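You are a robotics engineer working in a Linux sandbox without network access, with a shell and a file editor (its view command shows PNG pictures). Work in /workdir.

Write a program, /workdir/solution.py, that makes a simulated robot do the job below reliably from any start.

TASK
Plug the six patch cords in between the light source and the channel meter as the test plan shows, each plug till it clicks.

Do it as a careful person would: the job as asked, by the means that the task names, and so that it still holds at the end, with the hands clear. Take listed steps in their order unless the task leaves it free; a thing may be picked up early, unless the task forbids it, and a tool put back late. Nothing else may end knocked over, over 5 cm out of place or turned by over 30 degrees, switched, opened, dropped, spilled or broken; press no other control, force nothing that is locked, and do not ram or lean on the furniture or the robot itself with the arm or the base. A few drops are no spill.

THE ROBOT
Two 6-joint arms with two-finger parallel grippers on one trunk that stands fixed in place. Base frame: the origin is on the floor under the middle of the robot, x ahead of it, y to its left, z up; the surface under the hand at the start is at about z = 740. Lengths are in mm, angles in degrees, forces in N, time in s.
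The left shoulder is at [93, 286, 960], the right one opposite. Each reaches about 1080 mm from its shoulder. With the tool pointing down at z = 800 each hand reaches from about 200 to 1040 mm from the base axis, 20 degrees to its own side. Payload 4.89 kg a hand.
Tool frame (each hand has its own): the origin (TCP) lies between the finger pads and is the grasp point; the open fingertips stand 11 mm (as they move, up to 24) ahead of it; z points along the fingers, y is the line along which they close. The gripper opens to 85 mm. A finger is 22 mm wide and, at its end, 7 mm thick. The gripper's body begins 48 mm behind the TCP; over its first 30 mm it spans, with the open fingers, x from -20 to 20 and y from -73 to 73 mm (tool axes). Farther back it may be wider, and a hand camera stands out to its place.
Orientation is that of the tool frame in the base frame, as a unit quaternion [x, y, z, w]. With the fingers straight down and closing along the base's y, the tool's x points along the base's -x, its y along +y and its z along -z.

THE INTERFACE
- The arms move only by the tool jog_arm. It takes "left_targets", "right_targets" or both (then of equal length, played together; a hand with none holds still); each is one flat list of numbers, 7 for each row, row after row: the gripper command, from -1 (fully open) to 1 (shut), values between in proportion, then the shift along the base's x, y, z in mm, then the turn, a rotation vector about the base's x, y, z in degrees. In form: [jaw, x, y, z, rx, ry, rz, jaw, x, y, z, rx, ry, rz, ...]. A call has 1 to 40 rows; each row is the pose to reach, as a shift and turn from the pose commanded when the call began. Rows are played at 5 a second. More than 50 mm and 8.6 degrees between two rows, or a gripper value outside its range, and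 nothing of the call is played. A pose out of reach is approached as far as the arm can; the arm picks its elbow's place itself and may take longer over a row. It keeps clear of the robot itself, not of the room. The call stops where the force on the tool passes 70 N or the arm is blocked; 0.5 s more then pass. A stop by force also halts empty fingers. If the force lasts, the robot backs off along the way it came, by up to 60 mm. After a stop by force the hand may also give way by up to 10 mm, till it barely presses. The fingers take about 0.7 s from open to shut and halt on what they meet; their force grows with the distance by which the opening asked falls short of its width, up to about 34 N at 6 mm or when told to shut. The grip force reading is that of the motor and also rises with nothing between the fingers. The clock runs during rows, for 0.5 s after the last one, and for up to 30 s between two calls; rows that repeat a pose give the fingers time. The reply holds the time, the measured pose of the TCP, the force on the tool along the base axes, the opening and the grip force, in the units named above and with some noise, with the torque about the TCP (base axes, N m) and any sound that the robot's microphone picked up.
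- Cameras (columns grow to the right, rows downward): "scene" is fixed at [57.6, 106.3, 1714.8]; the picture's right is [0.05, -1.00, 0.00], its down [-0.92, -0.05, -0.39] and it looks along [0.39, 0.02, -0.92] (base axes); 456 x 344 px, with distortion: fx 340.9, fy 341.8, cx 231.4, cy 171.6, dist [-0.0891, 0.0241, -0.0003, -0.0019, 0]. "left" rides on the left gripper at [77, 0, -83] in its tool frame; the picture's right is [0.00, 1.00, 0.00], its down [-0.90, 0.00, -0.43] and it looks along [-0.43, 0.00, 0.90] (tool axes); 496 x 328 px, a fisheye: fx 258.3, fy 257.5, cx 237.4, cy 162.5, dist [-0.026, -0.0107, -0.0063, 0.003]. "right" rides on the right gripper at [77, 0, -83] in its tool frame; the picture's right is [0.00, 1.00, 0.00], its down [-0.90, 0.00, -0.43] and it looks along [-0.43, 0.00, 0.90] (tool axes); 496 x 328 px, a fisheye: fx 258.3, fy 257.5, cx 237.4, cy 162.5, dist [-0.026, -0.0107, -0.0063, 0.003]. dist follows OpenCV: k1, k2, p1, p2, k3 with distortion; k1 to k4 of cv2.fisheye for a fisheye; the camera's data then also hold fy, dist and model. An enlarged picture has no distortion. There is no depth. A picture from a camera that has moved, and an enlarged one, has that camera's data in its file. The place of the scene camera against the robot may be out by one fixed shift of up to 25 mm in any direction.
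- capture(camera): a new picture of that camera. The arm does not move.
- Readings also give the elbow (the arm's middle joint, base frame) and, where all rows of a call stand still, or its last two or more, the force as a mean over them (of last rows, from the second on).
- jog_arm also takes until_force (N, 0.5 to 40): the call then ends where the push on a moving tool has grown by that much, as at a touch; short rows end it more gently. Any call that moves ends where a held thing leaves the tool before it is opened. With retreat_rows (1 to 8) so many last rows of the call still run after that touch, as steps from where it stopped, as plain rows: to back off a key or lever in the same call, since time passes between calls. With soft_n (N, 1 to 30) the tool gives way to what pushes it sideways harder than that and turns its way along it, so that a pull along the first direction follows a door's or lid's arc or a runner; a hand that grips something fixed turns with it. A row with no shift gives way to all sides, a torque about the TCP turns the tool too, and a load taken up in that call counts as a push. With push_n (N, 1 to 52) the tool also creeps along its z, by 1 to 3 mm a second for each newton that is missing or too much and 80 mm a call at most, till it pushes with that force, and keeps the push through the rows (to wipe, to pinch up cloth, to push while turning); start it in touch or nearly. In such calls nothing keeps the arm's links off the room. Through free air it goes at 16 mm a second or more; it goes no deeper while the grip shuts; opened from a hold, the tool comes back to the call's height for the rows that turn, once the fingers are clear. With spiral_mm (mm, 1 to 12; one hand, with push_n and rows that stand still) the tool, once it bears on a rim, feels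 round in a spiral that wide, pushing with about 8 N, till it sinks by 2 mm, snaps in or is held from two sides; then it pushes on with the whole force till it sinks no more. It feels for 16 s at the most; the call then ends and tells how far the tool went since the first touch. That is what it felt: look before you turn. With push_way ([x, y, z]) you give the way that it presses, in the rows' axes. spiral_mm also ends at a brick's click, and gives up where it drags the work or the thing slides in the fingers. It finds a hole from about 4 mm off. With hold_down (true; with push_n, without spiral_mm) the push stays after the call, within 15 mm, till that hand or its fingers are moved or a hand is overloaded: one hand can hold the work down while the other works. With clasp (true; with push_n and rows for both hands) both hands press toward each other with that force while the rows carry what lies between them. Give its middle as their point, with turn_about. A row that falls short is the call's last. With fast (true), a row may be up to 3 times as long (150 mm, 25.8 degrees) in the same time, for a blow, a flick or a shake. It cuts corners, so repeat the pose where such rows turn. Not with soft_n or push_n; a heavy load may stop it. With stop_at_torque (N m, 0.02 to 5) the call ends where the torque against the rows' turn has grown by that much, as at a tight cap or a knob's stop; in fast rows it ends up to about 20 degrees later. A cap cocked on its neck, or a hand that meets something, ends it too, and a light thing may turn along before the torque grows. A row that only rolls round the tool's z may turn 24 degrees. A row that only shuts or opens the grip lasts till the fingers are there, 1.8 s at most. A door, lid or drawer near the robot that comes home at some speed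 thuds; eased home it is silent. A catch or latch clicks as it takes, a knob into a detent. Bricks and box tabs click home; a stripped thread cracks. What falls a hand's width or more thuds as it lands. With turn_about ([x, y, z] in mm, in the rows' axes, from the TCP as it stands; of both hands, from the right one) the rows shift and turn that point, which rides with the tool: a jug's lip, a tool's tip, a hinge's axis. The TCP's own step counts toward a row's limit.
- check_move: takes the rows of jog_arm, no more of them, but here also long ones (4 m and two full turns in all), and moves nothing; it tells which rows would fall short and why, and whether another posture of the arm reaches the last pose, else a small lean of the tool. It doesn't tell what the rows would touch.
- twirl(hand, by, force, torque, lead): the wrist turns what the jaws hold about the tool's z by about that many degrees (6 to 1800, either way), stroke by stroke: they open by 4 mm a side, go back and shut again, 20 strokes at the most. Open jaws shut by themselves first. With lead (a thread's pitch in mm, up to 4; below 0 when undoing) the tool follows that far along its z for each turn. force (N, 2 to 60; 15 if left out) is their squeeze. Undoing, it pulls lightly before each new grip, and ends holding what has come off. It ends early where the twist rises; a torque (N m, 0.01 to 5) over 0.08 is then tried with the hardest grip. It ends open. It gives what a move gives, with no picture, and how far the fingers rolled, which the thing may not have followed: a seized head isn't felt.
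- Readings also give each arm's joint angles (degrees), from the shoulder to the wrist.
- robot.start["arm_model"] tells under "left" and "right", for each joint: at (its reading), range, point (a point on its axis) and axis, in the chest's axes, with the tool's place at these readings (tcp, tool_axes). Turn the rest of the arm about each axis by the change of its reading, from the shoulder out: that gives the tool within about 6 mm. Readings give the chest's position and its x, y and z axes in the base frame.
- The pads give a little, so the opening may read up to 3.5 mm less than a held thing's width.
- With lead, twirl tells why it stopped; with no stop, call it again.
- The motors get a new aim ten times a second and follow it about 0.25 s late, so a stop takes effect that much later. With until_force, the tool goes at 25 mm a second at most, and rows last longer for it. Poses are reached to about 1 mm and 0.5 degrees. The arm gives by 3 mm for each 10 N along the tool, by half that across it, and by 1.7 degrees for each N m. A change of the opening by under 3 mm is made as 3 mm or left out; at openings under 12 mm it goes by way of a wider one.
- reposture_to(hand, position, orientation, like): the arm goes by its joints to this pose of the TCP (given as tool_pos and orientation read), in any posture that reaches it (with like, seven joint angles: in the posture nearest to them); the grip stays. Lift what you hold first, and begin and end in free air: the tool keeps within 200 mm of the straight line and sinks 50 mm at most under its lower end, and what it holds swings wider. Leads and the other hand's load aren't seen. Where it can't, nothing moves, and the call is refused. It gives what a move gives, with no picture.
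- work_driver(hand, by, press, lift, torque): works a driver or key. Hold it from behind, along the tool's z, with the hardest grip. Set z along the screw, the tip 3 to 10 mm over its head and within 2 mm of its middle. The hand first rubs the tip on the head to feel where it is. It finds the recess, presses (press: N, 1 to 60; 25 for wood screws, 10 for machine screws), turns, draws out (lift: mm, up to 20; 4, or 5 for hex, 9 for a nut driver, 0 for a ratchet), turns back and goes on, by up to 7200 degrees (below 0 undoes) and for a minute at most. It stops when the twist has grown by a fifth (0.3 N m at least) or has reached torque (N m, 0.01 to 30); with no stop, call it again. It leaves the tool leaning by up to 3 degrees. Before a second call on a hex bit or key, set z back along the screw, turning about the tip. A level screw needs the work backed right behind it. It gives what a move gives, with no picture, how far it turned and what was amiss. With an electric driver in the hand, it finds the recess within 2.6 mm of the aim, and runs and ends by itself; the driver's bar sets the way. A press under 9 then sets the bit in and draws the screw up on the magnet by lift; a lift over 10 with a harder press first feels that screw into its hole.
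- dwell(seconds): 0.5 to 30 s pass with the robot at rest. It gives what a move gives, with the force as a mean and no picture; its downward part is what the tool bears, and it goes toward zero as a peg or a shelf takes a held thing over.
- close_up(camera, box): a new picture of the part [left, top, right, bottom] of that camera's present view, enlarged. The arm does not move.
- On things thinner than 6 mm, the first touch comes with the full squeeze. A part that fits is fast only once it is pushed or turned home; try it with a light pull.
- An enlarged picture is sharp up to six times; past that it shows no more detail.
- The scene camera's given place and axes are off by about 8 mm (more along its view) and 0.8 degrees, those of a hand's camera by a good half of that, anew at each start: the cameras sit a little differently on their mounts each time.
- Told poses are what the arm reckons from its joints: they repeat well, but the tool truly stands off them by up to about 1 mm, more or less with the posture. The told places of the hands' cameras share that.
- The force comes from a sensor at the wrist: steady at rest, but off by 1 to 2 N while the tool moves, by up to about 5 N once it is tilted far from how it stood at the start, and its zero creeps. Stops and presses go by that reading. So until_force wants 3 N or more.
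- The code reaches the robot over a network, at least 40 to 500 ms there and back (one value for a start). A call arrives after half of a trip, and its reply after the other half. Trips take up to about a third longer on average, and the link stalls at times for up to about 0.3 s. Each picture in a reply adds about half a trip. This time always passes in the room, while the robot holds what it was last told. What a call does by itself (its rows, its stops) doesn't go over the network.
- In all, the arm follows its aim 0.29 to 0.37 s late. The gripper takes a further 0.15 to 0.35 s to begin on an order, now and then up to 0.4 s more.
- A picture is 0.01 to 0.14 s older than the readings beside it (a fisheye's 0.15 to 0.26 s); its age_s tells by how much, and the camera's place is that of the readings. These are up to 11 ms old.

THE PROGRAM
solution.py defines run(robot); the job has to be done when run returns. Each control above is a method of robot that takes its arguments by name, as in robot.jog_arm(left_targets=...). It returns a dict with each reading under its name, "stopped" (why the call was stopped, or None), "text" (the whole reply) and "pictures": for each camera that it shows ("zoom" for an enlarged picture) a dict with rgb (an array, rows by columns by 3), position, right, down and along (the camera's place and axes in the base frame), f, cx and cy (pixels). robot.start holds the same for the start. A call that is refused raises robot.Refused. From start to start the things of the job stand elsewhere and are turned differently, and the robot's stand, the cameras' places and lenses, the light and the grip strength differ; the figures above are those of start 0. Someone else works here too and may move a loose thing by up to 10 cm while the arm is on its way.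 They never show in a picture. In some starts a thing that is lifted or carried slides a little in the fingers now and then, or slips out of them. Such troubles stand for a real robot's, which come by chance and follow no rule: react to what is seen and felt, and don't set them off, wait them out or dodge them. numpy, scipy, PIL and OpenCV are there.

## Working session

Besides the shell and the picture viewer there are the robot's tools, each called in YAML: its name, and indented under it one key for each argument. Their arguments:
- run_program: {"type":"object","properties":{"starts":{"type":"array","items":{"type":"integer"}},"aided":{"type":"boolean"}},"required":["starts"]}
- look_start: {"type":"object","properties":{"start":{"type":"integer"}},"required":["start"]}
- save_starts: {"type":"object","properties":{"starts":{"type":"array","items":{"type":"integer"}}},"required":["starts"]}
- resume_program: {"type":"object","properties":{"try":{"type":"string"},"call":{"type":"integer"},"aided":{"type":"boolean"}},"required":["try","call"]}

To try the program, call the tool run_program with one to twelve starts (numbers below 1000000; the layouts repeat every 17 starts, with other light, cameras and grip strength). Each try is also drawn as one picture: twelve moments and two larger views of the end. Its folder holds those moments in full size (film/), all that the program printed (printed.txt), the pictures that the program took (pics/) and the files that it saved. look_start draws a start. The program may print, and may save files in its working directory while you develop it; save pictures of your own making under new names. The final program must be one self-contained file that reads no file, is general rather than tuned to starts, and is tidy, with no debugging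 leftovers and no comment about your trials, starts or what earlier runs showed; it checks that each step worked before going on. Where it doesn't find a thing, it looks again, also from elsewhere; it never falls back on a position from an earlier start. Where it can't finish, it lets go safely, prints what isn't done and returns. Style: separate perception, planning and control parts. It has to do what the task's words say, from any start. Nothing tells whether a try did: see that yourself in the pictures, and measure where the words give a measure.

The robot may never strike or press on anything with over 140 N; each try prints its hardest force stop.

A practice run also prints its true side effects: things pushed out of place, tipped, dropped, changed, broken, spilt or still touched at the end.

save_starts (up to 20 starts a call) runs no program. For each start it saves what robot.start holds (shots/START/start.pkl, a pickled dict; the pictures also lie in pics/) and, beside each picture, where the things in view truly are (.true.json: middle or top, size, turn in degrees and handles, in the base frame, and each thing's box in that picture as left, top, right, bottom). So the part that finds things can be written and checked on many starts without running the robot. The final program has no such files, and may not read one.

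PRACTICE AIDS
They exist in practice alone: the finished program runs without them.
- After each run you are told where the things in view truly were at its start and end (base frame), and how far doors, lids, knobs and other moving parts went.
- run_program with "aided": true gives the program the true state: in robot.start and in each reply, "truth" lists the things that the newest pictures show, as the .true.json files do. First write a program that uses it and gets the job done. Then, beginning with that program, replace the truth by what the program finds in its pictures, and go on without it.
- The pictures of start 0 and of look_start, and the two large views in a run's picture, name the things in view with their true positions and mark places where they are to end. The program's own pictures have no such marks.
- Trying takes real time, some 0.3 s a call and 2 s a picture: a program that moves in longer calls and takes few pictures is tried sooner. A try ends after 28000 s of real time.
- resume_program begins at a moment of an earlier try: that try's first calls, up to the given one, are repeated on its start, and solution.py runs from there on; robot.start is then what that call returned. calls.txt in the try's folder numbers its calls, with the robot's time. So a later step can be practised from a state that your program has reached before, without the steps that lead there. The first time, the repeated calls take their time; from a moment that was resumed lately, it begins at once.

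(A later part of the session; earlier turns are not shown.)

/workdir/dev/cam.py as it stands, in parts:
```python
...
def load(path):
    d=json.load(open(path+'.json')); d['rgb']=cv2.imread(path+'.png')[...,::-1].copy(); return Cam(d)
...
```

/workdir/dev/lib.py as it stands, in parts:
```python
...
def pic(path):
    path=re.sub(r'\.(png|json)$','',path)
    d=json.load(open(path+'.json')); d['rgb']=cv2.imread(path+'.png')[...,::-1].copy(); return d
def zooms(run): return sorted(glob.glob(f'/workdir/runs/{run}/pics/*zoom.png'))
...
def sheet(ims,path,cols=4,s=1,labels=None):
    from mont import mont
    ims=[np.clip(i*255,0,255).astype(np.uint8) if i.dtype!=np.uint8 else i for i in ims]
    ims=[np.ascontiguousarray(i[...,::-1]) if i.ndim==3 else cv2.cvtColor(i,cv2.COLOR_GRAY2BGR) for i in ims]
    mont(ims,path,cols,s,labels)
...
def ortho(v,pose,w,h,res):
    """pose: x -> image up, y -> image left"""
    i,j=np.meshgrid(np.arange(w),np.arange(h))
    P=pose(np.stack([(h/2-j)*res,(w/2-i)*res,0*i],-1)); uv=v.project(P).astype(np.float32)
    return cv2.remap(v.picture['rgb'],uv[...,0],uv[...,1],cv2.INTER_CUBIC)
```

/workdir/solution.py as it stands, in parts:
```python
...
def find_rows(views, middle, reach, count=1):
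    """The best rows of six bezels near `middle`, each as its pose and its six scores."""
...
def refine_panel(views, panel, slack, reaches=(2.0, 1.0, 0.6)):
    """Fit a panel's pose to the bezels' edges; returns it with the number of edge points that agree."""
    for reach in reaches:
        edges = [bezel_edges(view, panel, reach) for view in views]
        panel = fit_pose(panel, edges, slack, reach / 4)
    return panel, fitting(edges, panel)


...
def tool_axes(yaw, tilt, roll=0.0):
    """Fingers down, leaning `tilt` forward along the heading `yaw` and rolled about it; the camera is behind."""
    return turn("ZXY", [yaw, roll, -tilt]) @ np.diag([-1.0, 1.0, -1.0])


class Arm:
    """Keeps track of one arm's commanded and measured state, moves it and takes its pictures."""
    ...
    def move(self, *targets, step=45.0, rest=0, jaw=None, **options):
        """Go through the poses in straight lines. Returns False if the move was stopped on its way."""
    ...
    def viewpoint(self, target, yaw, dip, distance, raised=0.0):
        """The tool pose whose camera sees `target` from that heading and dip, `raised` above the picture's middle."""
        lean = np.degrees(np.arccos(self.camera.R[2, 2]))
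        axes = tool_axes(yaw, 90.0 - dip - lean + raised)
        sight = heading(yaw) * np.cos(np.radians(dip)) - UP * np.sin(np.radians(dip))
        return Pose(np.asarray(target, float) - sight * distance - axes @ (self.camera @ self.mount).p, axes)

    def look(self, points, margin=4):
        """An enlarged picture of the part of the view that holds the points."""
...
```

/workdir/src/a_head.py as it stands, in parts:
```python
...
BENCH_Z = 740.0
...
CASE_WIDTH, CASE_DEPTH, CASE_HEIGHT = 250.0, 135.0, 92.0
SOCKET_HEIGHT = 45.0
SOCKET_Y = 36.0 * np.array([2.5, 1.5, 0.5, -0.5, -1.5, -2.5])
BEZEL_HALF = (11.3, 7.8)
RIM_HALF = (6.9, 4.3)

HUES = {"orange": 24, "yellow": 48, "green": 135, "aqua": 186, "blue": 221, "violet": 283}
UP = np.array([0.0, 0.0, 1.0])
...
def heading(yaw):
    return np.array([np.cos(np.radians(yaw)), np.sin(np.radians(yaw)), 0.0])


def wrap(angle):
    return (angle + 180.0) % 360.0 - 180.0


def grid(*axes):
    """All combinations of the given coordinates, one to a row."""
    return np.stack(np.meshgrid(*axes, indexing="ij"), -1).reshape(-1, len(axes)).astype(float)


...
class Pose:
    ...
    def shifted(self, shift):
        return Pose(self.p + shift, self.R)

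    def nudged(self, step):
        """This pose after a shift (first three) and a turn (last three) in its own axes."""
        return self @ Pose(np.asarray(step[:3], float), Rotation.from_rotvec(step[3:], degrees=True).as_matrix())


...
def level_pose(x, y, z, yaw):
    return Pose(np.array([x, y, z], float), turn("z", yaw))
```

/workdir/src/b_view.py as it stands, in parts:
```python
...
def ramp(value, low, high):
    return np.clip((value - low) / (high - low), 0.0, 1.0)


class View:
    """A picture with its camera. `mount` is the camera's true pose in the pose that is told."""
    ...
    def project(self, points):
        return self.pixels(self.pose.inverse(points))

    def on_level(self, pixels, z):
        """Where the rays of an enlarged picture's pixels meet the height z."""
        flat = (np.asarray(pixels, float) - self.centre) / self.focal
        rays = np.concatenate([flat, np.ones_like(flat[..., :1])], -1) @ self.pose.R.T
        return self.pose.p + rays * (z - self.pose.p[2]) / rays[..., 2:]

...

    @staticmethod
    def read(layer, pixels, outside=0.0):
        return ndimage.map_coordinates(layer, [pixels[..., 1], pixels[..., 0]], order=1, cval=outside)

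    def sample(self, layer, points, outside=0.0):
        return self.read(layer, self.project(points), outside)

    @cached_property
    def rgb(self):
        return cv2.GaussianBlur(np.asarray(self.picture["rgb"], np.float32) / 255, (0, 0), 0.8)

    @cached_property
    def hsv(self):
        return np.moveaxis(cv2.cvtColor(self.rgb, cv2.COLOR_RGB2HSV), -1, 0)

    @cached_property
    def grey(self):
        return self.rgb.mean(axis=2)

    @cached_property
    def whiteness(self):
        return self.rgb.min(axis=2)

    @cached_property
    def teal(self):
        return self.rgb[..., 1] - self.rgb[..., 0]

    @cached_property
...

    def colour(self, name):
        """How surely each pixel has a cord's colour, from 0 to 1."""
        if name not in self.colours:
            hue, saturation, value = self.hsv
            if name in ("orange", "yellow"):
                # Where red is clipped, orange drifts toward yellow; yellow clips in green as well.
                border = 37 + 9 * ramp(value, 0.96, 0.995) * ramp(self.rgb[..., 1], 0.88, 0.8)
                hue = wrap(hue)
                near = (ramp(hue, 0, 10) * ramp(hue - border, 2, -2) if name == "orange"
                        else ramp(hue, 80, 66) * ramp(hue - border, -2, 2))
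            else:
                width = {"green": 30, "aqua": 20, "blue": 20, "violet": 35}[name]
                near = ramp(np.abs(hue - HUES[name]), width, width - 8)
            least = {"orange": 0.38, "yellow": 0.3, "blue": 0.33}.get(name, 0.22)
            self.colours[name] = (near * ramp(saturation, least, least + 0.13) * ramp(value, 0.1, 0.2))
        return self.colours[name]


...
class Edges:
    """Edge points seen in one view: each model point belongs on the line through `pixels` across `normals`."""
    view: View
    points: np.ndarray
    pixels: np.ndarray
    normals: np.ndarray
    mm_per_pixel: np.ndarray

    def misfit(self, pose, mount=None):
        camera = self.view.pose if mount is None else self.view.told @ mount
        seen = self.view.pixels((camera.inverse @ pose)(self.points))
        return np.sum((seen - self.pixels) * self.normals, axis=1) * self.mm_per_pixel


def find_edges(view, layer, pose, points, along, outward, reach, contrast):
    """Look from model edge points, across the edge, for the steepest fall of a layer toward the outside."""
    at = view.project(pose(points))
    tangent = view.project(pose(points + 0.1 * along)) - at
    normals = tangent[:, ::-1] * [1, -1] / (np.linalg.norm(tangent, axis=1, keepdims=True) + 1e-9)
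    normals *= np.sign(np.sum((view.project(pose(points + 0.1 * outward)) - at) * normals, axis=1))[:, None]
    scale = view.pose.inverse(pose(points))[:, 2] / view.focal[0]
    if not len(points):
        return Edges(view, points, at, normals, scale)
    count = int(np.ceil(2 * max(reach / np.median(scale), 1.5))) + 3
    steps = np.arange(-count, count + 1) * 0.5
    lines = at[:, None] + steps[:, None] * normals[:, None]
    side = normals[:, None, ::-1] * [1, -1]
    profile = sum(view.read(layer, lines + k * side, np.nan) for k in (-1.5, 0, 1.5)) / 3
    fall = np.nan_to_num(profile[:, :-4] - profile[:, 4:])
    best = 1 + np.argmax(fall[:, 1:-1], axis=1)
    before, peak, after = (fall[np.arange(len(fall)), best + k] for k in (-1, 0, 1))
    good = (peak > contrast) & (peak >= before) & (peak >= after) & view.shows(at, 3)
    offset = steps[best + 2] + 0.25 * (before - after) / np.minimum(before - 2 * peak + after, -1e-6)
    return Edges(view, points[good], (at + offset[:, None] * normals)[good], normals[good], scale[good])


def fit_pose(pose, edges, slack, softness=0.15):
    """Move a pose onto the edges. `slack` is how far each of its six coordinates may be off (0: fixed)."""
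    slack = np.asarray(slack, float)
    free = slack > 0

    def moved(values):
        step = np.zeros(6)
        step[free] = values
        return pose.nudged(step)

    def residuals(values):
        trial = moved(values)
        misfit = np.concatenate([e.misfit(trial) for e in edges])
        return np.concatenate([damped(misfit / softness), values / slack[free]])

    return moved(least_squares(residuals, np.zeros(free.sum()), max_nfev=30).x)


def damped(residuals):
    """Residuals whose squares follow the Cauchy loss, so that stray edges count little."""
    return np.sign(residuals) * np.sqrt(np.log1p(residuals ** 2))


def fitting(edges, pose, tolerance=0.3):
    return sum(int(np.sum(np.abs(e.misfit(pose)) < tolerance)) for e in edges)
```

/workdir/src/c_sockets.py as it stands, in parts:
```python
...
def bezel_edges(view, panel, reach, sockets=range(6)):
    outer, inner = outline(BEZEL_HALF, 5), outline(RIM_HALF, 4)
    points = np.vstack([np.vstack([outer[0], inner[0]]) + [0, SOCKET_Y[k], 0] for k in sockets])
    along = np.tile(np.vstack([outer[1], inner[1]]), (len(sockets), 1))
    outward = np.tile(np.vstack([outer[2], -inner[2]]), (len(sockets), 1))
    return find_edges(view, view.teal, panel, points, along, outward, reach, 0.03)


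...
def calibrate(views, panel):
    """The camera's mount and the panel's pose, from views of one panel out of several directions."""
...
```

```bash
cd /workdir && cat > dev/t3.py <<'EOF'
import sys; sys.path.insert(0,'/workdir/dev'); exec(open('/workdir/dev/lib.py').read())
ims=[]
for s in (18,20,22,26,27,28,29,30):
    z=zooms(f'006_start{s}'); vs=[View(pic(z[i])) for i in (3,4,5,9,10)]
    P=level_pose(470,0,745,0); out=None
    for v in vs:
        o=ortho(v,P,900,450,1.1)
        out=o if out is None else np.where((out.sum(2)==0)[...,None],o,out)
    ims.append(out)
sheet(ims,'v/a.png',2)
EOF
python3 dev/t3.py
```

```text
(no output)
```

View /workdir/v/a.png

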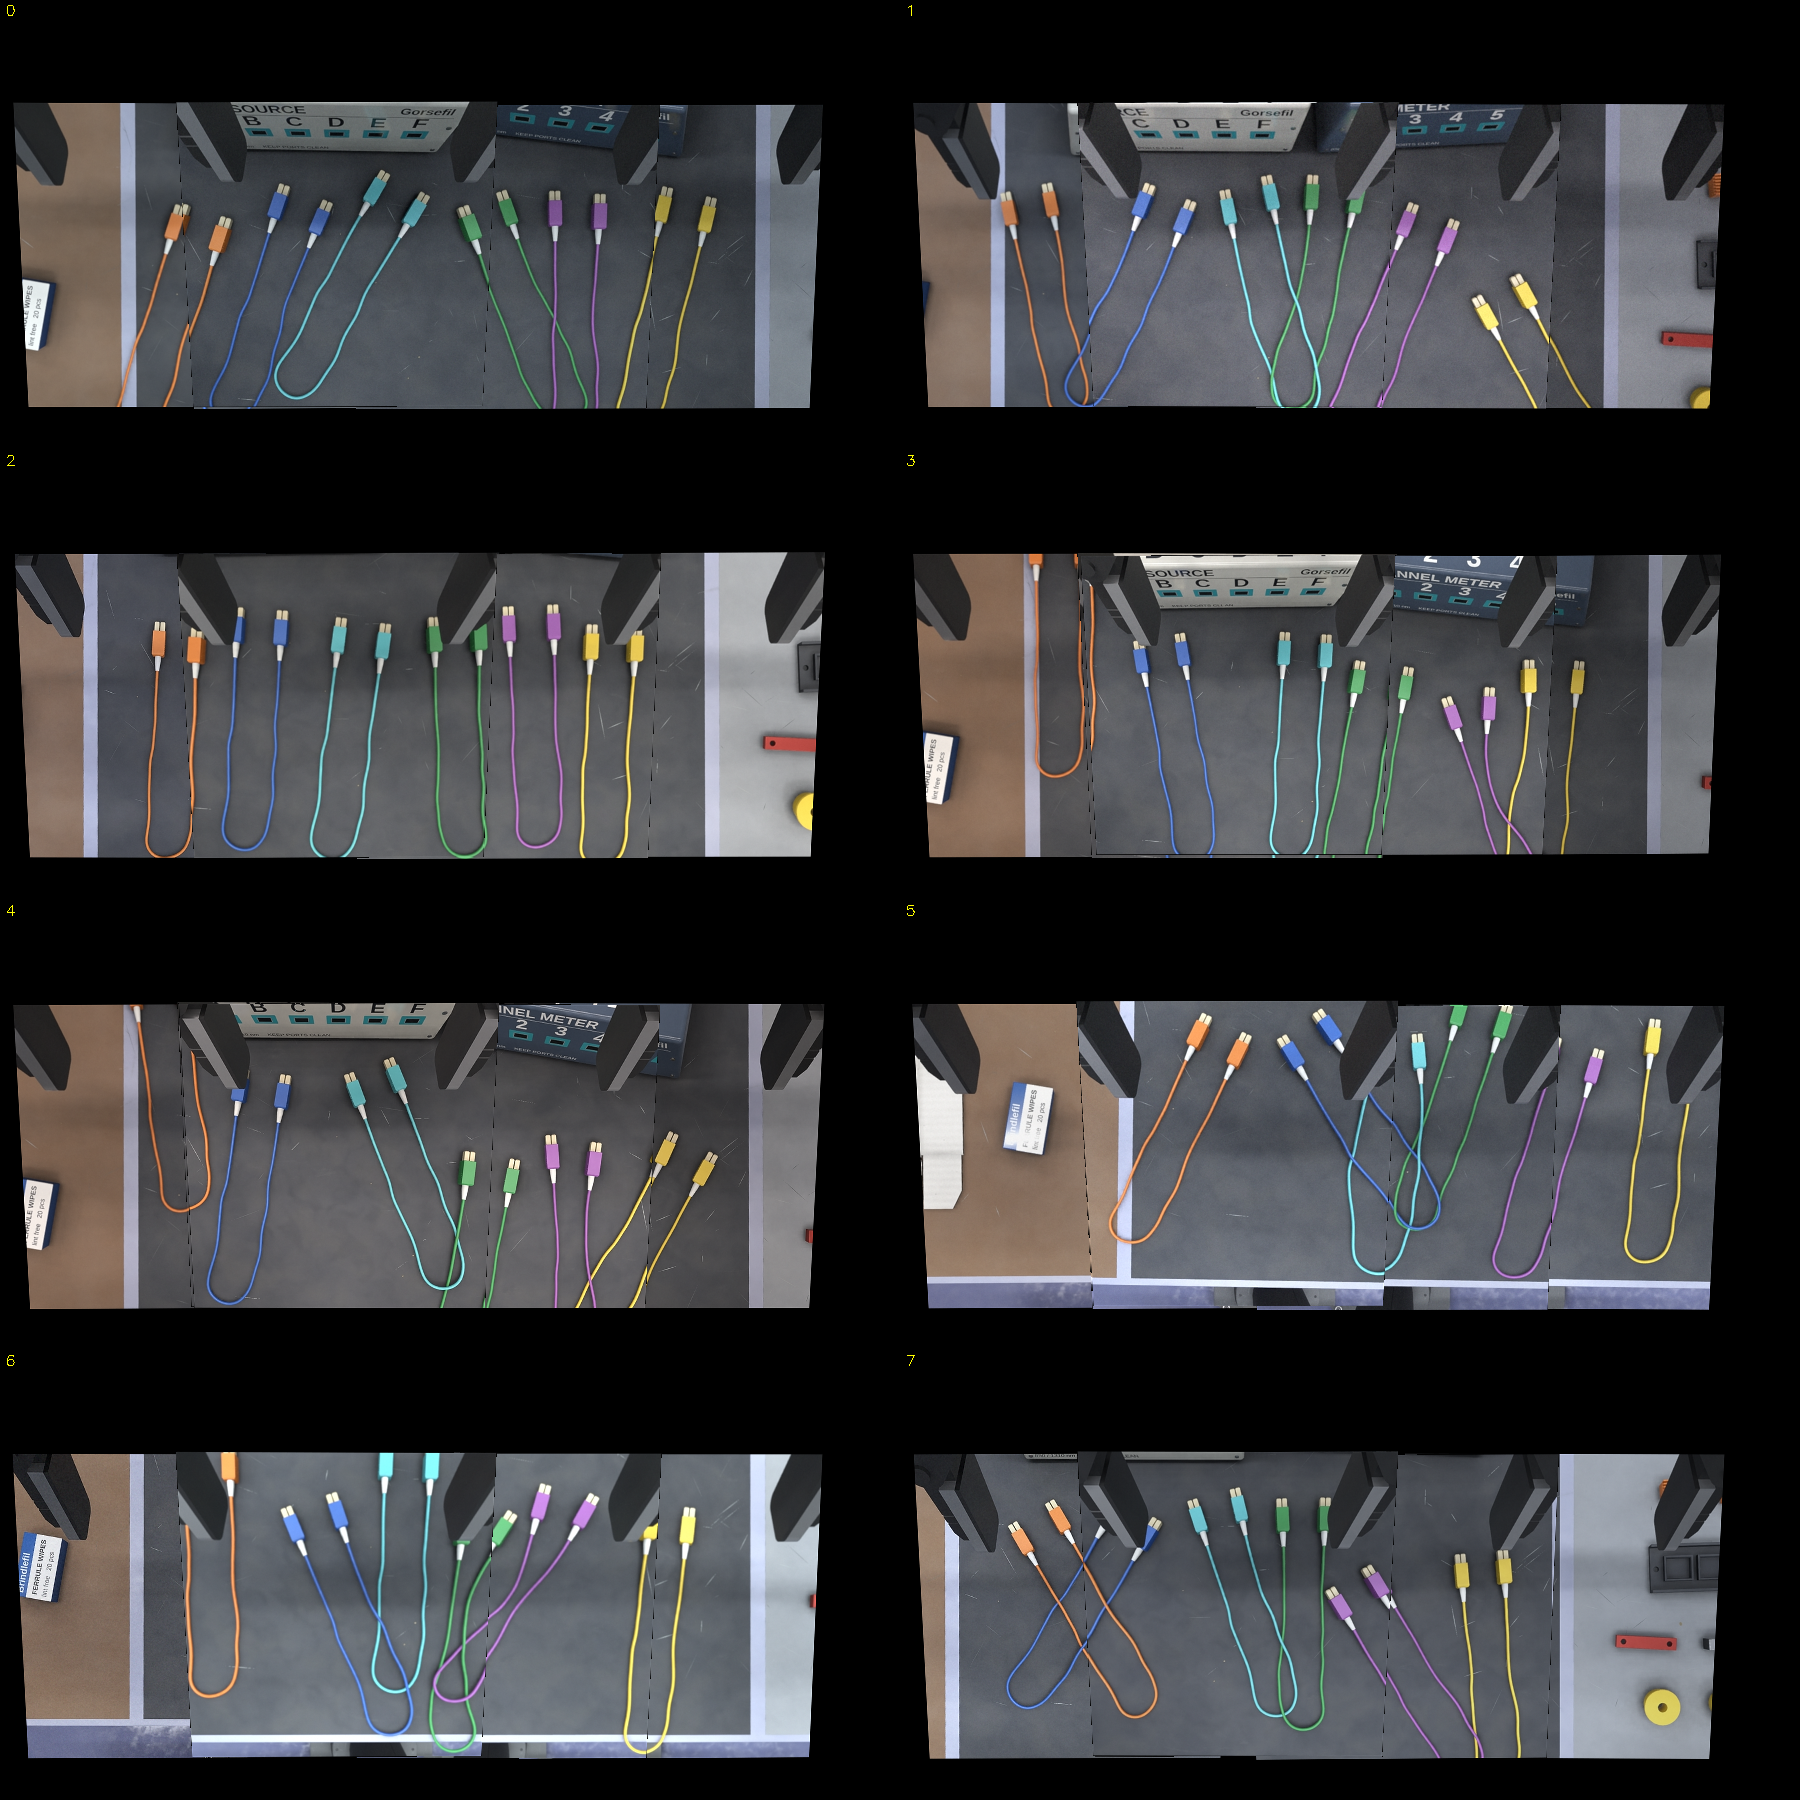

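```bash
cd /workdir && python3 - <<'EOF'
import re
s=open('src/a_head.py').read()
s=s.replace('''BEZEL_HALF = (11.3, 7.8)
RIM_HALF = (6.9, 4.3)
''','''BEZEL_HALF, BEZEL_OFFSET = (11.6, 7.4), (0.42, -0.1, -0.12)
RIM_HALF = (7.1, 4.05)

# A plug. Its frame: origin in the middle of the body's front face, x toward the tips, y to the left.
BODY_LENGTH, BODY_HALF = 27.0, (6.7, 5.25)
TIP_LENGTH, TIP_HALF = 11.0, (5.8, 2.6)
BOOT_END = -43.0
PLUG_MIDDLE = np.array([-16.0, 0.0, 0.0])
''')
open('src/a_head.py','w').write(s)
s=open('src/c_sockets.py').read()
s=s.replace("np.vstack([outer[0], inner[0]]) + [0","np.vstack([outer[0] + BEZEL_OFFSET, inner[0]]) + [0")
open('src/c_sockets.py','w').write(s)
EOF
cat > src/d_plugs.py <<'EOF'
# ----------------------------------------------------------------------------------------------
# Perception: plugs
# ----------------------------------------------------------------------------------------------
def slab(xs, half):
    return grid(xs, [-half[0], half[0]], [-half[1], half[1]])


def hoop(x, radius):
    angles = np.linspace(0, 2 * np.pi, 16, endpoint=False)
    return np.stack([np.full(16, x), radius * np.cos(angles), radius * np.sin(angles)], axis=1)


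BODY = np.vstack([slab([0, 1.8 - BODY_LENGTH], BODY_HALF), slab([-BODY_LENGTH], (5.5, 4.2))])
TIPS = np.vstack([slab([0, TIP_LENGTH - 1.4], TIP_HALF), slab([TIP_LENGTH], (4.8, 1.6))])
BOOT = np.vstack([hoop(-BODY_LENGTH, 3.42), hoop(-31.0, 3.25), hoop(BOOT_END, 2.05)])


@dataclass
class Plug:
    colour: str
    pose: Pose
    score: float

    @property
    def middle(self):
        return self.pose(PLUG_MIDDLE)


def inside(polygon, pixels, margin):
    hull = cv2.convexHull(polygon.astype(np.float32))
    return np.array([cv2.pointPolygonTest(hull, (float(u), float(v)), True) > -margin for u, v in pixels], bool)


def silhouette(view, pose, part):
    """Points on the outline of a convex part as the view sees it, with the directions along and out of it."""
    corners = part[cv2.convexHull(view.project(pose(part)).astype(np.float32), returnPoints=False).ravel()]
    points, along = [], []
    for a, b in zip(corners, np.roll(corners, -1, axis=0)):
        length = np.linalg.norm(b - a)
        count = max(1, int(length / 1.2))
        points += [a + (b - a) * (k + 0.5) / count for k in range(count)]
        along += [(b - a) / length] * count
    points = np.array(points)
    return points, np.array(along), points - part.mean(axis=0)


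def plug_edges(view, colour, pose, reach):
    edges = [find_edges(view, view.tint(colour), pose, *silhouette(view, pose, BODY), reach, 0.06)]
    for part in (TIPS, BOOT):
        points, along, outward = silhouette(view, pose, part)
        clear = ~inside(view.project(pose(BODY)), view.project(pose(points)), 3.0)
        edges.append(find_edges(view, view.pale, pose, points[clear], along[clear], outward[clear], reach, 0.05))
    return edges


def refine_plug(views, colour, pose, slack, reaches=(2.5, 1.2, 0.6)):
    """Fit a plug's pose to its outline; returns it with the share of the outline that agrees."""
    for reach in reaches:
        edges = [e for view in views for e in plug_edges(view, colour, pose, reach)]
        pose = fit_pose(pose, edges, slack, reach / 4, PLUG_MIDDLE)
    return pose, fitting(edges, pose) / max(sum(e.sought for e in edges), 1)


def plug_scores(view, colour, places):
    """How much a plug of that colour seems to lie at each (x, y, yaw) of its middle."""
    def mean(layer, xs, ys):
        local = grid(xs, ys) - PLUG_MIDDLE[:2]
        cos, sin = np.cos(np.radians(places[:, 2:])), np.sin(np.radians(places[:, 2:]))
        x = places[:, :1] + cos * local[:, 0] - sin * local[:, 1]
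        y = places[:, 1:2] + sin * local[:, 0] + cos * local[:, 1]
        return view.sample(layer, np.stack([x, y, np.full_like(x, BENCH_Z + 6.0)], -1)).mean(axis=1)

    own, light = view.colour(colour), view.light
    body = mean(own, [-24, -17, -10, -3], [-4, 0, 4]) - mean(own, [-23, -13, -3], [-12, 12]) - mean(own, [5], [-4, 4])
    tips = mean(light, [5, 8], [-3, 3]) - mean(light, [15], [-3, 3])
    boot = mean(light, [-32, -36, -40], [0]) - mean(light, [-33, -39], [-5.5, 5.5])
    return 0.5 * body + 0.25 * tips + 0.25 * boot


def find_plugs(view, colour, shown):
    """The plugs of one colour that lie on the bench, in the part of the view that `shown` marks."""
    mm_per_pixel = np.linalg.norm(view.on_level(view.size / 2, BENCH_Z) - view.pose.p) / view.focal[0]
    density = ndimage.gaussian_filter(view.colour(colour) * shown, 3.5 / mm_per_pixel)
    peaks = np.argwhere((density > 0.55) & (density == ndimage.maximum_filter(density, int(16 / mm_per_pixel))))
    plugs = []
    for row, column in sorted(peaks, key=lambda peak: -density[tuple(peak)])[:10]:
        best = np.append(view.on_level([column, row], BENCH_Z + 6.0)[:2], 0.0)
        for shifts, turns in ((np.arange(-12.5, 13, 2.5), np.arange(-180, 180, 10)),
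                              (np.arange(-2.4, 2.5, 0.8), np.arange(-8, 9, 2))):
            places = best + grid(shifts, shifts, turns)
            scores = ndimage.gaussian_filter(plug_scores(view, colour, places).reshape(len(shifts), len(shifts), -1),
                                             0.5).ravel()
            best = places[np.argmax(scores)]
        pose = level_pose(*best[:2], BENCH_Z + BODY_HALF[1], best[2]).nudged([*-PLUG_MIDDLE, 0, 0, 0])
        plugs.append(Plug(colour, pose, float(scores.max())))
    return distinct(plugs)


def distinct(plugs):
    """The plugs, best first, without second sightings."""
    kept = []
    for plug in sorted(plugs, key=lambda plug: -plug.score):
        if all(plug.colour != k.colour or np.linalg.norm(plug.middle - k.middle) > 11.0 for k in kept):
            kept.append(plug)
    return kept


EOF
python3 - <<'EOF'
s=open('/workdir/src/b_view.py').read()
s=s.replace('''    @cached_property
    def teal(self):''','''    @cached_property
    def pale(self):
        """Rises from the bench to a plug's white and cream parts."""
        return (self.whiteness + self.rgb[..., :2].min(axis=2)) / 2

    @cached_property
    def light(self):
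        """How surely each pixel is white or cream, from 0 to 1."""
        bench = np.median(self.pale)
        return ramp(self.pale, bench + 0.08, bench + 0.25) * ramp(self.hsv[1], 0.45, 0.32)

    @cached_property
    def teal(self):''')
s=s.replace('''    def colour(self, name):''','''    def tint(self, name):
        """The saturation of all that has roughly a cord's hue, in light and shade alike."""
        if ("tint", name) not in self.colours:
            hue, _, value = self.hsv
            near = ramp(np.abs(wrap(hue - HUES[name])), 55, 40)
            self.colours["tint", name] = near * (value - self.whiteness) / (value + 0.08)
        return self.colours["tint", name]

    def colour(self, name):''')
s=s.replace('''    mm_per_pixel: np.ndarray
''','''    mm_per_pixel: np.ndarray
    sought: int
''')
s=s.replace("return Edges(view, points, at, normals, scale)","return Edges(view, points, at, normals, scale, 0)")
s=s.replace("return Edges(view, points[good], (at + offset[:, None] * normals)[good], normals[good], scale[good])","return Edges(view, points[good], (at + offset[:, None] * normals)[good], normals[good], scale[good], len(points))")
s=s.replace("def fit_pose(pose, edges, slack, softness=0.15):","def fit_pose(pose, edges, slack, softness, pivot=np.zeros(3)):")
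s=s.replace("        return pose.nudged(step)\n\n    def residuals","        return pose.nudged([*pivot, 0, 0, 0]).nudged(step).nudged([*-pivot, 0, 0, 0])\n\n    def residuals")
open('/workdir/src/b_view.py','w').write(s)
EOF
cat > dev/t4.py <<'EOF'
import sys; sys.path.insert(0,'/workdir/dev'); exec(open('/workdir/dev/lib.py').read())
for s in (18,20,22,26,27,28,29,30):
    z=zooms(f'006_start{s}'); vs=[View(pic(z[i])) for i in (3,4,5)]
    t=time.time()
    ps=distinct([p for v in vs for c in HUES for p in find_plugs(v,c,1.0)])
    print(s,round(time.time()-t,1),' '.join(f'{p.colour[:2]}{p.score:.2f}({p.middle[0]:.0f},{p.middle[1]:.0f},{p.pose.yaw:.0f})' for p in ps if p.score>0.3))
for run in ('007_start0','007_start22'):
  cal=pickle.load(open(f'runs/{run}/cal.pkl','rb')); z=zooms(run)
  mp,mR,pp,pR=cal['right']; mount=Pose(mp,mR)
  vs=[View(pic(z[i]),mount) for i in range(15,22)]
  p=find_plugs(vs[0],'violet',1.0)[0]
  for v in vs:
    t=time.time(); q,f=refine_plug([v],'violet',p.pose,[5,5,0,0,0,10]); q2,f2=refine_plug([v],'violet',q,[3,3,3,10,10,10],(1.2,0.6))
    print(q.p,round(q.yaw,1),round(f,2),'|',q2.p,Rotation.from_matrix(q2.R).as_euler('ZYX',degrees=True),round(f2,2),round(time.time()-t,2))
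EOF
python3 dev/t4.py
```

```text
18 1.0 gr1.00(465,-18,20) vi1.00(482,-111,2) bl1.00(489,190,-18) or1.00(451,254,-18) aq1.00(481,46,-30) ye1.00(475,-281,-14) gr1.00(482,-65,20) aq1.00(506,84,-30) bl1.00(472,145,-22) vi1.00(479,-160,-2) ye1.00(485,-233,-12) aq0.53(472,109,150) gr0.51(426,-33,-164) aq0.44(589,-77,-96) aq0.44(594,-35,-96) aq0.43(578,-162,-98) aq0.43(583,-125,82) aq0.42(568,-212,-96) aq0.41(571,124,88) or0.41(469,288,-174) aq0.40(572,169,-92) aq0.39(569,39,88) aq0.39(576,-139,-136) aq0.38(573,210,-90) aq0.38(570,84,-92) aq0.30(381,102,158)
20 1.0 ye1.00(368,-151,30) ye1.00(391,-193,28) gr1.00(495,-4,-12) vi1.00(451,-104,-22) gr1.00(498,44,-2) bl1.00(489,229,-20) bl1.00(471,184,-22) aq1.00(499,87,12) aq1.00(483,133,12) vi1.00(468,-60,-22) ye0.53(283,-386,160) or0.49(511,-401,-4) ye0.48(359,-211,-150) aq0.46(567,96,88) aq0.45(567,140,-86) aq0.45(571,183,-92) aq0.44(573,-28,-86) aq0.44(577,-109,-86) aq0.44(575,-74,94) aq0.44(571,218,80) aq0.44(570,15,-86) aq0.43(579,-151,-86) aq0.42(582,-163,-86) aq0.41(580,-128,92) vi0.41(468,-72,4) aq0.33(354,104,26) aq0.31(288,36,-178) ye0.31(279,-259,-116)
22 0.9 vi1.00(519,-65,2) vi1.00(521,-113,2) bl1.00(514,186,-4) ye1.00(498,-154,-4) gr1.00(510,-28,2) aq1.00(501,74,-8) aq1.00(506,123,-8) gr1.00(508,21,4) or0.96(493,280,0) ye0.91(495,-203,-6) bl0.87(516,232,-10) ye0.60(319,-388,-168) ye0.39(460,-202,0)
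26 0.8 vi1.00(421,-113,20) gr1.00(462,-15,-10) ye1.00(462,-205,0) vi1.00(431,-152,-4) gr1.00(454,-60,-10) aq1.00(490,19,-2) ye1.00(460,-249,-6) bl1.00(491,183,10) aq1.00(491,73,-4) bl0.88(482,229,12) gr0.53(455,-76,6) aq0.43(557,-79,-96) aq0.40(561,-40,-96) aq0.40(546,-155,-8) aq0.40(552,-118,-96) aq0.34(542,-225,90) aq0.33(546,-187,88)
27 0.8 gr1.00(414,-17,-8) ye1.00(437,-235,-24) aq1.00(502,103,20) bl1.00(500,185,-8) ye1.00(416,-277,-28) aq1.00(519,59,22) vi0.99(432,-112,4) gr0.99(406,-66,-12) vi0.97(424,-155,-8) bl0.60(504,228,-16) aq0.47(585,122,88) aq0.45(585,41,88) aq0.45(560,-151,-12) aq0.42(570,-74,-102) aq0.42(586,202,90) aq0.42(563,-115,-100) aq0.42(577,-35,-102) aq0.33(543,-212,-104) ye0.33(395,-214,-8) aq0.32(551,-171,-108)
28 0.8 bl1.00(576,25,34) vi1.00(529,-267,-16) bl1.00(543,62,30) or1.00(545,126,-26) or1.00(566,170,-22) aq1.00(543,-76,4) vi1.00(540,-219,-16) ye1.00(560,-332,-8) gr1.00(576,-163,-18) aq1.00(544,-23,-10) gr0.70(588,-119,-20) aq0.45(497,-77,-178) aq0.42(320,-52,176) aq0.39(502,-15,170) aq0.31(452,-74,-10) aq0.31(308,-27,170) aq0.30(483,-14,-12)
29 1.0 vi1.00(533,-145,-30) bl1.00(533,123,20) vi1.00(543,-98,-16) gr1.00(517,-55,-34) bl1.00(518,170,22) gr1.00(516,-6,-8) ye1.00(515,-260,-4) ye1.00(523,-211,-6) aq0.75(587,71,-4) aq0.75(586,22,-4) or0.75(586,243,4) ye0.57(519,-221,-18) gr0.47(281,-7,118) bl0.47(312,95,-162) aq0.44(548,23,0) aq0.32(368,38,162) gr0.32(358,-14,-178) aq0.31(397,89,-8) aq0.31(348,78,-124) vi0.30(355,-31,-30)
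30 0.8 gr1.00(529,23,0) aq1.00(540,121,14) aq1.00(528,166,18) vi1.00(432,9,30) ye1.00(466,-123,4) ye1.00(472,-173,6) gr1.00(528,75,2) vi1.00(456,-36,32) bl0.89(508,224,-30) bl0.53(500,286,150) or0.42(573,-344,8) aq0.41(504,108,12) ye0.33(322,-360,-80) aq0.32(364,105,14)
[ 477.55 -117.97  745.25] -4.9 0.9 | [ 477.64 -118.    747.89] [-4.91 -2.74  0.21] 0.92 0.07
[ 477.77 -117.96  745.25] -4.9 0.86 | [ 475.16 -117.73  747.98] [-4.88  1.91  0.14] 0.93 0.08
[ 477.77 -117.58  745.25] -5.0 0.82 | [ 476.57 -118.97  746.75] [-4.11  0.78  1.79] 0.88 0.07
[ 477.72 -116.91  745.25] -4.9 0.71 | [ 477.48 -118.65  746.34] [-4.31  0.25  2.85] 0.87 0.08
[ 477.78 -118.44  745.25] -6.0 0.0 | [ 477.78 -118.44  745.25] [-6.  0.  0.] 0.0 0.04
[ 477.78 -118.44  745.25] -6.0 0.0 | [ 477.78 -118.44  745.25] [-6.  0.  0.] 0.0 0.04
[ 477.27 -117.87  745.25] -4.8 0.84 | [ 476.89 -117.35  744.2 ] [-4.83 -0.22 -5.37] 0.83 0.09
[ 535.44 -114.49  745.25] 2.3 0.87 | [ 535.56 -114.52  749.02] [ 2.24 -3.46 -0.16] 0.87 0.06
[ 536.4  -114.41  745.25] 2.3 0.84 | [ 533.42 -114.52  748.36] [ 2.21  1.7  -0.17] 0.93 0.09
[ 536.11 -113.18  745.25] 2.0 0.88 | [ 535.02 -114.85  746.84] [2.93 0.77 1.97] 0.88 0.07
[ 535.33 -112.52  745.25] 2.0 0.77 | [ 535.28 -113.84  746.03] [2.36 0.16 2.87] 0.9 0.07
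[ 535.09 -116.17  745.25] 2.4 0.55 | [ 534.95 -114.3   746.32] [ 2.1   0.11 -3.57] 0.9 0.09
[ 535.7  -115.38  745.25] 2.4 0.82 | [ 534.2  -113.43  747.55] [ 1.46  0.88 -1.11] 0.86 0.08
[ 534.11 -114.34  745.25] 2.3 0.82 | [ 535.22 -113.25  748.24] [ 2.83 -1.6   1.16] 0.79 0.08
```

```bash
cd /workdir && cat > dev/t5.py <<'EOF'
import sys; sys.path.insert(0,'/workdir/dev'); exec(open('/workdir/dev/lib.py').read())
for run in ('007_start0','007_start22'):
  cal=pickle.load(open(f'runs/{run}/cal.pkl','rb')); z=zooms(run)
  mp,mR,pp,pR=cal['right']; panel=Pose(pp,pR)
  mount,panel,err=calibrate([View(pic(z[i])) for i in range(9,15)],panel); print(mount.p,mp,Rotation.from_matrix(mount.R).as_rotvec(degrees=True),panel.p,err)
  vs=[View(pic(z[i]),mount) for i in range(15,22)]
  p=find_plugs(vs[0],'violet',1.0)[0]
  data=[]
  for v in vs:
    q,f=refine_plug([v],'violet',p.pose,[5,5,0,0,0,10]); q2,f2=refine_plug([v],'violet',q,[3,3,3,10,10,10],(1.2,0.6))
    if f2>0.5: data.append(plug_edges(v,'violet',q2,0.5))
  P0=refine_plug(vs[:2],'violet',p.pose,[5,5,0,0,0,10])[0]
  def res(x):
    P=P0.nudged(x[:6]); out=[]
    for i,es in enumerate(data):
        Q=P.shifted(x[16+3*i:19+3*i])
        b,t,o=es
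        pb=b.points*[1+x[6]/27,1+x[7]/6.7,1+x[8]/5.25]; pt=t.points*[1+x[9]/11,1+x[10]/5.8,1+x[11]/2.6]
        sh=(o.points[:,0]+27)/-16; r=1+(x[13]/3.4*(1-sh)+x[14]/2.05*sh)
        po=o.points*np.stack([0*r+1,r,r],1); po[:,0]-=x[12]*sh
        out+=[replace(b,points=pb).misfit(Q),replace(t,points=pt).misfit(Q),replace(o,points=po).misfit(Q)]
    return np.concatenate(out)
  r=least_squares(lambda x:np.concatenate([damped(res(x)/0.08),x[15:]/0.1]),np.zeros(16+3*len(data)))
  print(run,P0.nudged(r.x[:6]).p,r.x[3:6],'dims',np.array([27,6.7,5.25,11,5.8,2.6,43,3.42,2.05])+r.x[6:15],np.median(np.abs(res(r.x))));print(r.x[16:])
EOF
python3 dev/t5.py
```

```text
[-1.26 -6.66  4.69] [-1.56 -4.89  4.48] [-0.23 -0.1   0.25] [534.   -77.33 784.63] 0.10687988586814946
007_start0 [ 477.34 -118.02  745.16] [0.78 0.06 0.05] dims [27.01  6.88  5.37 11.15  5.72  2.64 42.97  3.5   2.04] 0.031793657926186644
[-0.29  0.    0.01 -0.2   0.03 -0.02  0.06 -0.09 -0.03  0.3   0.02  0.25  0.12  0.03 -0.21]
[-1.16  1.7   2.89] [-1.5   2.18  3.22] [ 0.22 -0.36  0.24] [605.79 -73.84 785.65] 0.08621566922774299
007_start22 [ 535.06 -114.28  746.33] [-0.38  0.02 -0.05] dims [26.93  6.87  5.38 11.17  5.72  2.68 42.9   3.5   2.05] 0.026540996699092313
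[ 0.24 -0.19  0.03  0.09 -0.1   0.11  0.16  0.01 -0.07  0.1  -0.04 -0.08 -0.12  0.1   0.03 -0.13 -0.08 -0.   -0.33  0.3  -0.02]
```

```bash
cd /workdir && cut -c1-150 runs/007_start0/printed.txt | tail -15; head -c 1500 runs/007_start0/calls.txt; df -h /workdir | tail -1; free -g | head -2
```

```text
       0.8086468 ], dtype=float32))]
left [-0.1541649   0.13299997  0.00950958]
left [-0.36851064  0.09026049  0.41185704]
left [0.04787847 0.16815222 0.11692265]
left [0.20204775 0.1059289  0.21692265]
left [-0.24536992 -0.20002692  0.51185704]
left [-0.40230566  0.03299997  0.76714079]
left [ 3.02843717  1.41082657 -3.51416469] [ 0.56134733 -0.11830337 -0.06946761] [542.86580401 187.87085761 784.94328874] 0.12083092996075467 0.216117
right [ 0.11488732 -0.0333871  -0.26402299]
right [ 0.10785989 -0.44891055  0.75597221]
right [-0.32360991 -0.56499461  0.0748303 ]
right [ 0.33045009 -0.32991804 -0.1251697 ]
right [-0.24653637  0.05803981  0.35597221]
right [-0.1486155  -0.15879177  0.34558415]
right [-1.56176712 -4.88604759  4.48243893] [0.19804804 0.02488319 0.00993184] [534.04955433 -77.24930048 784.97052639] -1.7567559975697777 0.22959773
1 2.3 s jog_arm
2 5.3 s jog_arm
3 5.3 s close_up
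4 5.4 s close_up
5 5.5 s close_up
6 8.7 s jog_arm
7 8.8 s close_up
8 10.8 s jog_arm
9 10.8 s close_up
10 12.4 s jog_arm
11 12.5 s close_up
12 14.5 s jog_arm
13 14.5 s close_up
14 16.1 s jog_arm
15 16.2 s close_up
16 18.1 s jog_arm
17 18.2 s close_up
18 21.1 s jog_arm
19 24.1 s jog_arm
20 24.2 s close_up
21 26.1 s jog_arm
22 26.2 s close_up
23 27.8 s jog_arm
24 27.8 s close_up
25 29.8 s jog_arm
26 29.9 s close_up
27 31.5 s jog_arm
28 31.5 s close_up
29 33.5 s jog_arm
30 33.5 s close_up
31 36.3 s jog_arm
32 36.3 s close_up
33 38.5 s jog_arm
34 38.6 s close_up
35 41.1 s jog_arm
36 41.2 s close_up
37 43.0 s jog_arm
38 43.0 s close_up
39 46.8 s jog_arm
40 46.9 s close_up
41 47.9 s jog_arm
42 47.9 s close_up
43 51.1 s jog_arm
44 51.2 s close_up
45 55.2 s jog_arm
46 57.7 s jog_arm
/dev/vda        252G  1.6G   80G   2% /
               total        used        free      shared  buff/cache   available
Mem:               3           0           3           0           0           3
```

```bash
cd /workdir && cat > src/n_job.py <<'EOF'
# ----------------------------------------------------------------------------------------------
# Control: the job
# ----------------------------------------------------------------------------------------------
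TILT = 15.0
FINGER_REACH, FINGER_HALF_WIDTH = 23.8, 11.0
PARKED = {"left": Pose(np.array([420.0, 540.0, 1090.0]), tool_axes(0, 0)),
          "right": Pose(np.array([420.0, -540.0, 1090.0]), tool_axes(0, 0))}
CASE = grid([0, CASE_DEPTH], [-CASE_WIDTH / 2, CASE_WIDTH / 2], [-SOCKET_HEIGHT, CASE_HEIGHT - SOCKET_HEIGHT])


def grip_on(plug, tilt, clearance=0.9, at=-16.0):
    sin, cos = np.sin(np.radians(tilt)), np.cos(np.radians(tilt))
    above = clearance + FINGER_REACH * cos + FINGER_HALF_WIDTH * abs(sin) - 5.5
    return Pose(plug([at, 0, 0]) + UP * above - heading(plug.yaw) * above * sin / cos, tool_axes(plug.yaw, tilt))


def seat(panel, socket, gap=0.0):
    return panel.nudged([-gap, SOCKET_Y[socket], 0, 0, 0, 0])


class Job:
    def __init__(self, robot):
        self.robot = robot
        self.arms = {side: Arm(robot, side) for side in PARKED}
        self.arm = None
        self.panels = []
        self.plugged = {}

    def use(self, side):
        if self.arm is not self.arms[side]:
            if self.arm:
                self.arm.move(PARKED[self.arm.side])
            self.arm = self.arms[side]
        return self.arm

    def survey(self):
        self.arms["right"].move(PARKED["right"])
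        arm = self.use("left")
        middle = np.array([590, 40, BENCH_Z + SOCKET_HEIGHT])
        arm.move(arm.viewpoint(middle, 0, 48, 400, 5), rest=1)
        views = [arm.look(middle + grid([-110, 110], [y - 130, y + 130], [0])) for y in (-240, 0, 240)]
        rows = sorted(find_rows(views, middle, (130, 290), 2), key=lambda row: -row[0].p[1])
        for side, (panel, _) in zip(("left", "right"), rows):
            arm, views = self.use(side), []
            for yaw, dip, distance in [(0, 62, 230), (35, 45, 230), (20, 28, 240), (-20, 28, 240), (-35, 45, 230),
                                       (0, 40, 200)]:
                arm.move(arm.viewpoint(panel.p, panel.yaw + yaw, dip, distance, 4), rest=1)
                views.append(arm.look(panel(grid([-8, 8], [-112, 112], [-15, 15]))))
            arm.mount, panel, error = calibrate(views, panel)
            dbg("cal", side, arm.mount.p, panel.p, panel.yaw, error)  #DBG
            self.panels.append(panel)
            arm.move(arm.aim.shifted(UP * 100))

    def shown(self, view):
        mask = np.ones(view.size[::-1], np.uint8)
        solids = [panel(CASE * 1.02) for panel in self.panels]
        solids += [seat(self.panels[i], k)(BODY * 1.2) for i, k in self.plugged]
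        for solid in solids:
            cv2.fillConvexPoly(mask, cv2.convexHull(np.rint(view.project(solid)).astype(np.int32)), 0)
        return mask

    def overview(self):
        arm, plugs = self.arm, []
        middle = np.mean([panel.p for panel in self.panels], axis=0) * [1, 1, 0] + [-125, 0, BENCH_Z]
        sides = (250, 0, -250) if arm.pose.p[1] > middle[1] else (-250, 0, 250)
        for y in sides:
            arm.move(arm.viewpoint(middle + [0, y, 0], 0, 84, 490, 14))
            view = arm.look(middle + grid([-190, 190], [y - 180, y + 180], [0]), 0)
            shown = self.shown(view)
            plugs += [plug for colour in HUES for plug in find_plugs(view, colour, shown)]
        plugs = [plug for plug in distinct(plugs) if plug.score > 0.4]
        dbg("overview", " ".join(f"{p.colour[:2]}{p.score:.2f}({p.middle[0]:.0f},{p.middle[1]:.0f},{p.pose.yaw:.0f})" for p in plugs))  #DBG
        return plugs

    def pick(self, plug):
        arm, colour = self.arm, plug.colour
        around = grid([-55, 25], [-20, 20], [0])
        arm.move(arm.viewpoint(plug.middle, plug.pose.yaw, 78, 210, 22), jaw=22, rest=1)
        above = arm.look(plug.pose(around))
        pose, share = refine_plug([above], colour, plug.pose, [5, 5, 0, 0, 0, 10])
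        dbg("above", pose.p, pose.yaw, share)  #DBG
        grip = grip_on(pose, TILT)
        arm.move(Pose(np.append(grip.p[:2], arm.aim.p[2]), grip.R), grip.shifted(UP * 45), rest=1)
        behind = arm.look(pose(around))
        pose, share = refine_plug([behind], colour, pose, [5, 5, 0, 0, 0, 10])
        both, share2 = refine_plug([above, behind], colour, pose, [3, 3, 3, 10, 10, 10])
        dbg("behind", pose.p, pose.yaw, share, "both", both.p, euler(both), share2)  #DBG
        grip = grip_on(pose, TILT)
        arm.move(grip.shifted(UP * 12), step=20)
        arm.move(grip, step=3, rest=2, until_force=8)
        dbg("down", arm.pose.p - grip.p, arm.force, arm.stopped)  #DBG
        arm.move(jaw=0, rest=2)
        view = arm.look(pose(grid([-48, 14], [-8, 8], [-5, 5])))
        flat, share = refine_plug([view], colour, pose, [3, 3, 0, 0, 0, 3])
        free, share2 = refine_plug([view], colour, flat, [3, 1, 3, 0.5, 10, 1], (1.2, 0.6))
        self.held = arm.pose.inverse @ flat
        dbg("gripped", arm.opening, arm.force, (pose.inverse @ flat).p, share, "free", (flat.inverse @ free).p, euler(flat.inverse @ free), share2)  #DBG
        arm.move(arm.aim.shifted(UP * 20), step=10)
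        return arm.opening > 9

    def insert(self, colour, index, socket):
        arm = self.arm
        tool = lambda gap, rise: (seat(self.panels[index], socket, TIP_LENGTH + gap) @ self.held.inverse).shifted(UP * rise)
        high = tool(70, 68)
        arm.move(Pose(np.append(arm.aim.p[:2], high.p[2]), arm.aim.R), high, tool(14, 68), step=25, rest=1)
        dbg("carried", arm.opening, arm.force, arm.heard, arm.stopped)  #DBG
        first = int(np.clip(socket - 1, 0, 3))
        panel = self.panels[index]
        view = arm.look(panel(grid([0], SOCKET_Y[[first, first + 2]] + [15, -15], [-12, 12])))
        new, count = refine_panel([view], panel, [3, 3, 2, 0, 0, 2])
        dbg("panel", (panel.inverse @ new).p, new.yaw - panel.yaw, new.p[2], count)  #DBG
        self.panels[index] = new
        arm.move(tool(12, 0), step=12, rest=2)
        view = arm.look((arm.pose @ self.held)(grid([-46, 30], [-8, 8], [-5, 8])))
        flat = arm.pose @ self.held
        free, share = refine_plug([view], colour, flat, [3, 1, 3, 0.5, 10, 1], (1.2, 0.6))
        seen, count = refine_panel([view], new, [0, 3, 3, 0, 0, 0], (0.8, 0.5))
        dbg("inhand", (flat.inverse @ free).p, euler(flat.inverse @ free), share, "socket", (new.inverse @ seen).p, count, arm.force)  #DBG
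        depth = lambda: (seat(self.panels[index], socket).inverse @ arm.pose @ self.held).p
        arm.move(tool(2, 0), step=5, rest=2)
        zero = arm.force
        dbg("start", depth())  #DBG
        arm.move(tool(-3, 0), step=0.8, rest=2, until_force=6)
        dbg("enter", depth(), arm.force - zero, arm.stopped)  #DBG
        if arm.stopped:
            arm.look((arm.pose @ self.held)(grid([-46, 30], [-8, 8], [-5, 8])))
            arm.move(tool(2, 0), step=2)
            arm.move(step=1, rest=6, push_n=8, spiral_mm=3, push_way=[float(v) for v in self.panels[index].R[:, 0]])
            dbg("spiral", depth(), arm.force - zero, arm.stopped, arm.heard)  #DBG
        for gap in np.arange(-5, -15, -1.0):
            if arm.heard:
                break
            arm.move(tool(gap, 0), step=2, rest=2)
            dbg("  push", gap, depth(), arm.force - zero, arm.heard)  #DBG
        clicked = "snap" in arm.heard
        arm.move(tool(-11, 0), rest=1)
        arm.move(jaw=22, rest=1)
        arm.move(arm.aim.shifted(UP * 30 - self.panels[index].R[:, 0] * 6), arm.aim.shifted(UP * 70 - self.panels[index].R[:, 0] * 20), step=20)
        arm.look(seat(self.panels[index], socket)(grid([-46, 10], [-20, 20], [0])))
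        return clicked

    def work(self):
        self.survey()
        plan = {"aqua": (0, 2), "green": (4, 1), "blue": (5, 4), "violet": (3, 5), "yellow": (1, 0), "orange": (2, 3)}
        for colour, sockets in plan.items():
            for _ in range(2):
                todo = [(i, k) for i, k in enumerate(sockets) if (i, k) not in self.plugged]
                plugs = sorted([p for p in self.overview() if p.colour == colour][:len(todo)], key=lambda p: -p.middle[1])
                pairs = list(zip(plugs, todo))
                if not pairs:
                    break
                plug, (i, k) = min(pairs, key=lambda pair: np.linalg.norm(pair[0].middle - seat(self.panels[pair[1][0]], pair[1][1]).p))
                self.use("left" if plug.middle[1] > self.panels[0].p[1] - 130 else "right")
                dbg("=====", colour, i, k, self.arm.side)  #DBG
                if self.pick(plug) and self.insert(colour, i, k):
                    self.plugged[i, k] = colour
                self.arm.move(self.arm.aim.shifted(UP * 100), jaw=22)
        self.overview()
        print("plugged", len(self.plugged))


def run(robot):
    Job(robot).work()
EOF
cat > dev/tail.py <<'EOF'


# ---- development only
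import pickle, time, traceback
_LOG = []
_CALLS = []
def euler(pose): return Rotation.from_matrix(pose.R).as_euler("ZYX", degrees=True)
def _fmt(a):
    if isinstance(a, np.ndarray): return "[" + " ".join(f"{v:.2f}" for v in a.ravel()) + "]"
    if isinstance(a, (float, np.floating)): return f"{a:.2f}"
    return str(a)[:400]
def dbg(*args): _LOG.append(f"{len(_CALLS):4d} " + " ".join(_fmt(a) for a in args))
class _Recorder:
    def __init__(self, robot): self._robot = robot; self.start = robot.start; self.Refused = robot.Refused
    def __getattr__(self, name):
        def call(**kw):
            t = time.time(); reply = getattr(self._robot, name)(**kw)
            slim = {k: v for k, v in reply.items() if k != "pictures"}
            slim["pictures"] = {c: {k: v for k, v in p.items() if k != "rgb"} for c, p in reply.get("pictures", {}).items()}
            _CALLS.append((name, kw, slim, time.time() - t))
            return reply
        return call
_run = run
def run(robot):
    t = time.time()
    try: _run(_Recorder(robot))
    except Exception: _LOG.append(traceback.format_exc()); print(traceback.format_exc()[-600:])
    finally:
        open("log.txt", "w").write("\n".join(_LOG) + "\n")
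        pickle.dump((robot.start, _CALLS), open("rec.pkl", "wb"))
        print(f"real {time.time() - t:.0f} s, in calls {sum(c[3] for c in _CALLS):.0f} s")
EOF
cat > dev/build.sh <<'EOF'
#!/bin/bash
cd /workdir
if [ "$1" = final ]; then cat src/*.py | grep -v '#DBG' > solution.py; else cat src/*.py $1 dev/tail.py > solution.py; fi
python3 -c "compile(open('/workdir/solution.py').read(),'s','exec')" && wc -l solution.py
EOF
chmod +x dev/build.sh
python3 - <<'EOF'
s=open('/workdir/src/a_head.py').read()
s=s.replace("27.0, (6.7, 5.25)","27.0, (6.87, 5.37)").replace("11.0, (5.8, 2.6)","11.1, (5.72, 2.65)")
s=s.replace("BOOT_END = -43.0\n","BOOT_END = -43.0\nRESTING_Z = BENCH_Z + 5.5\n")
open('/workdir/src/a_head.py','w').write(s)
s=open('/workdir/src/d_plugs.py').read()
s=s.replace("hoop(-BODY_LENGTH, 3.42), hoop(-31.0, 3.25)","hoop(-BODY_LENGTH, 3.5), hoop(-31.0, 3.3)").replace("BENCH_Z + BODY_HALF[1]","RESTING_Z").replace("BENCH_Z + 6.0","RESTING_Z")
open('/workdir/src/d_plugs.py','w').write(s)
EOF
dev/build.sh
```

```text
754 solution.py
```

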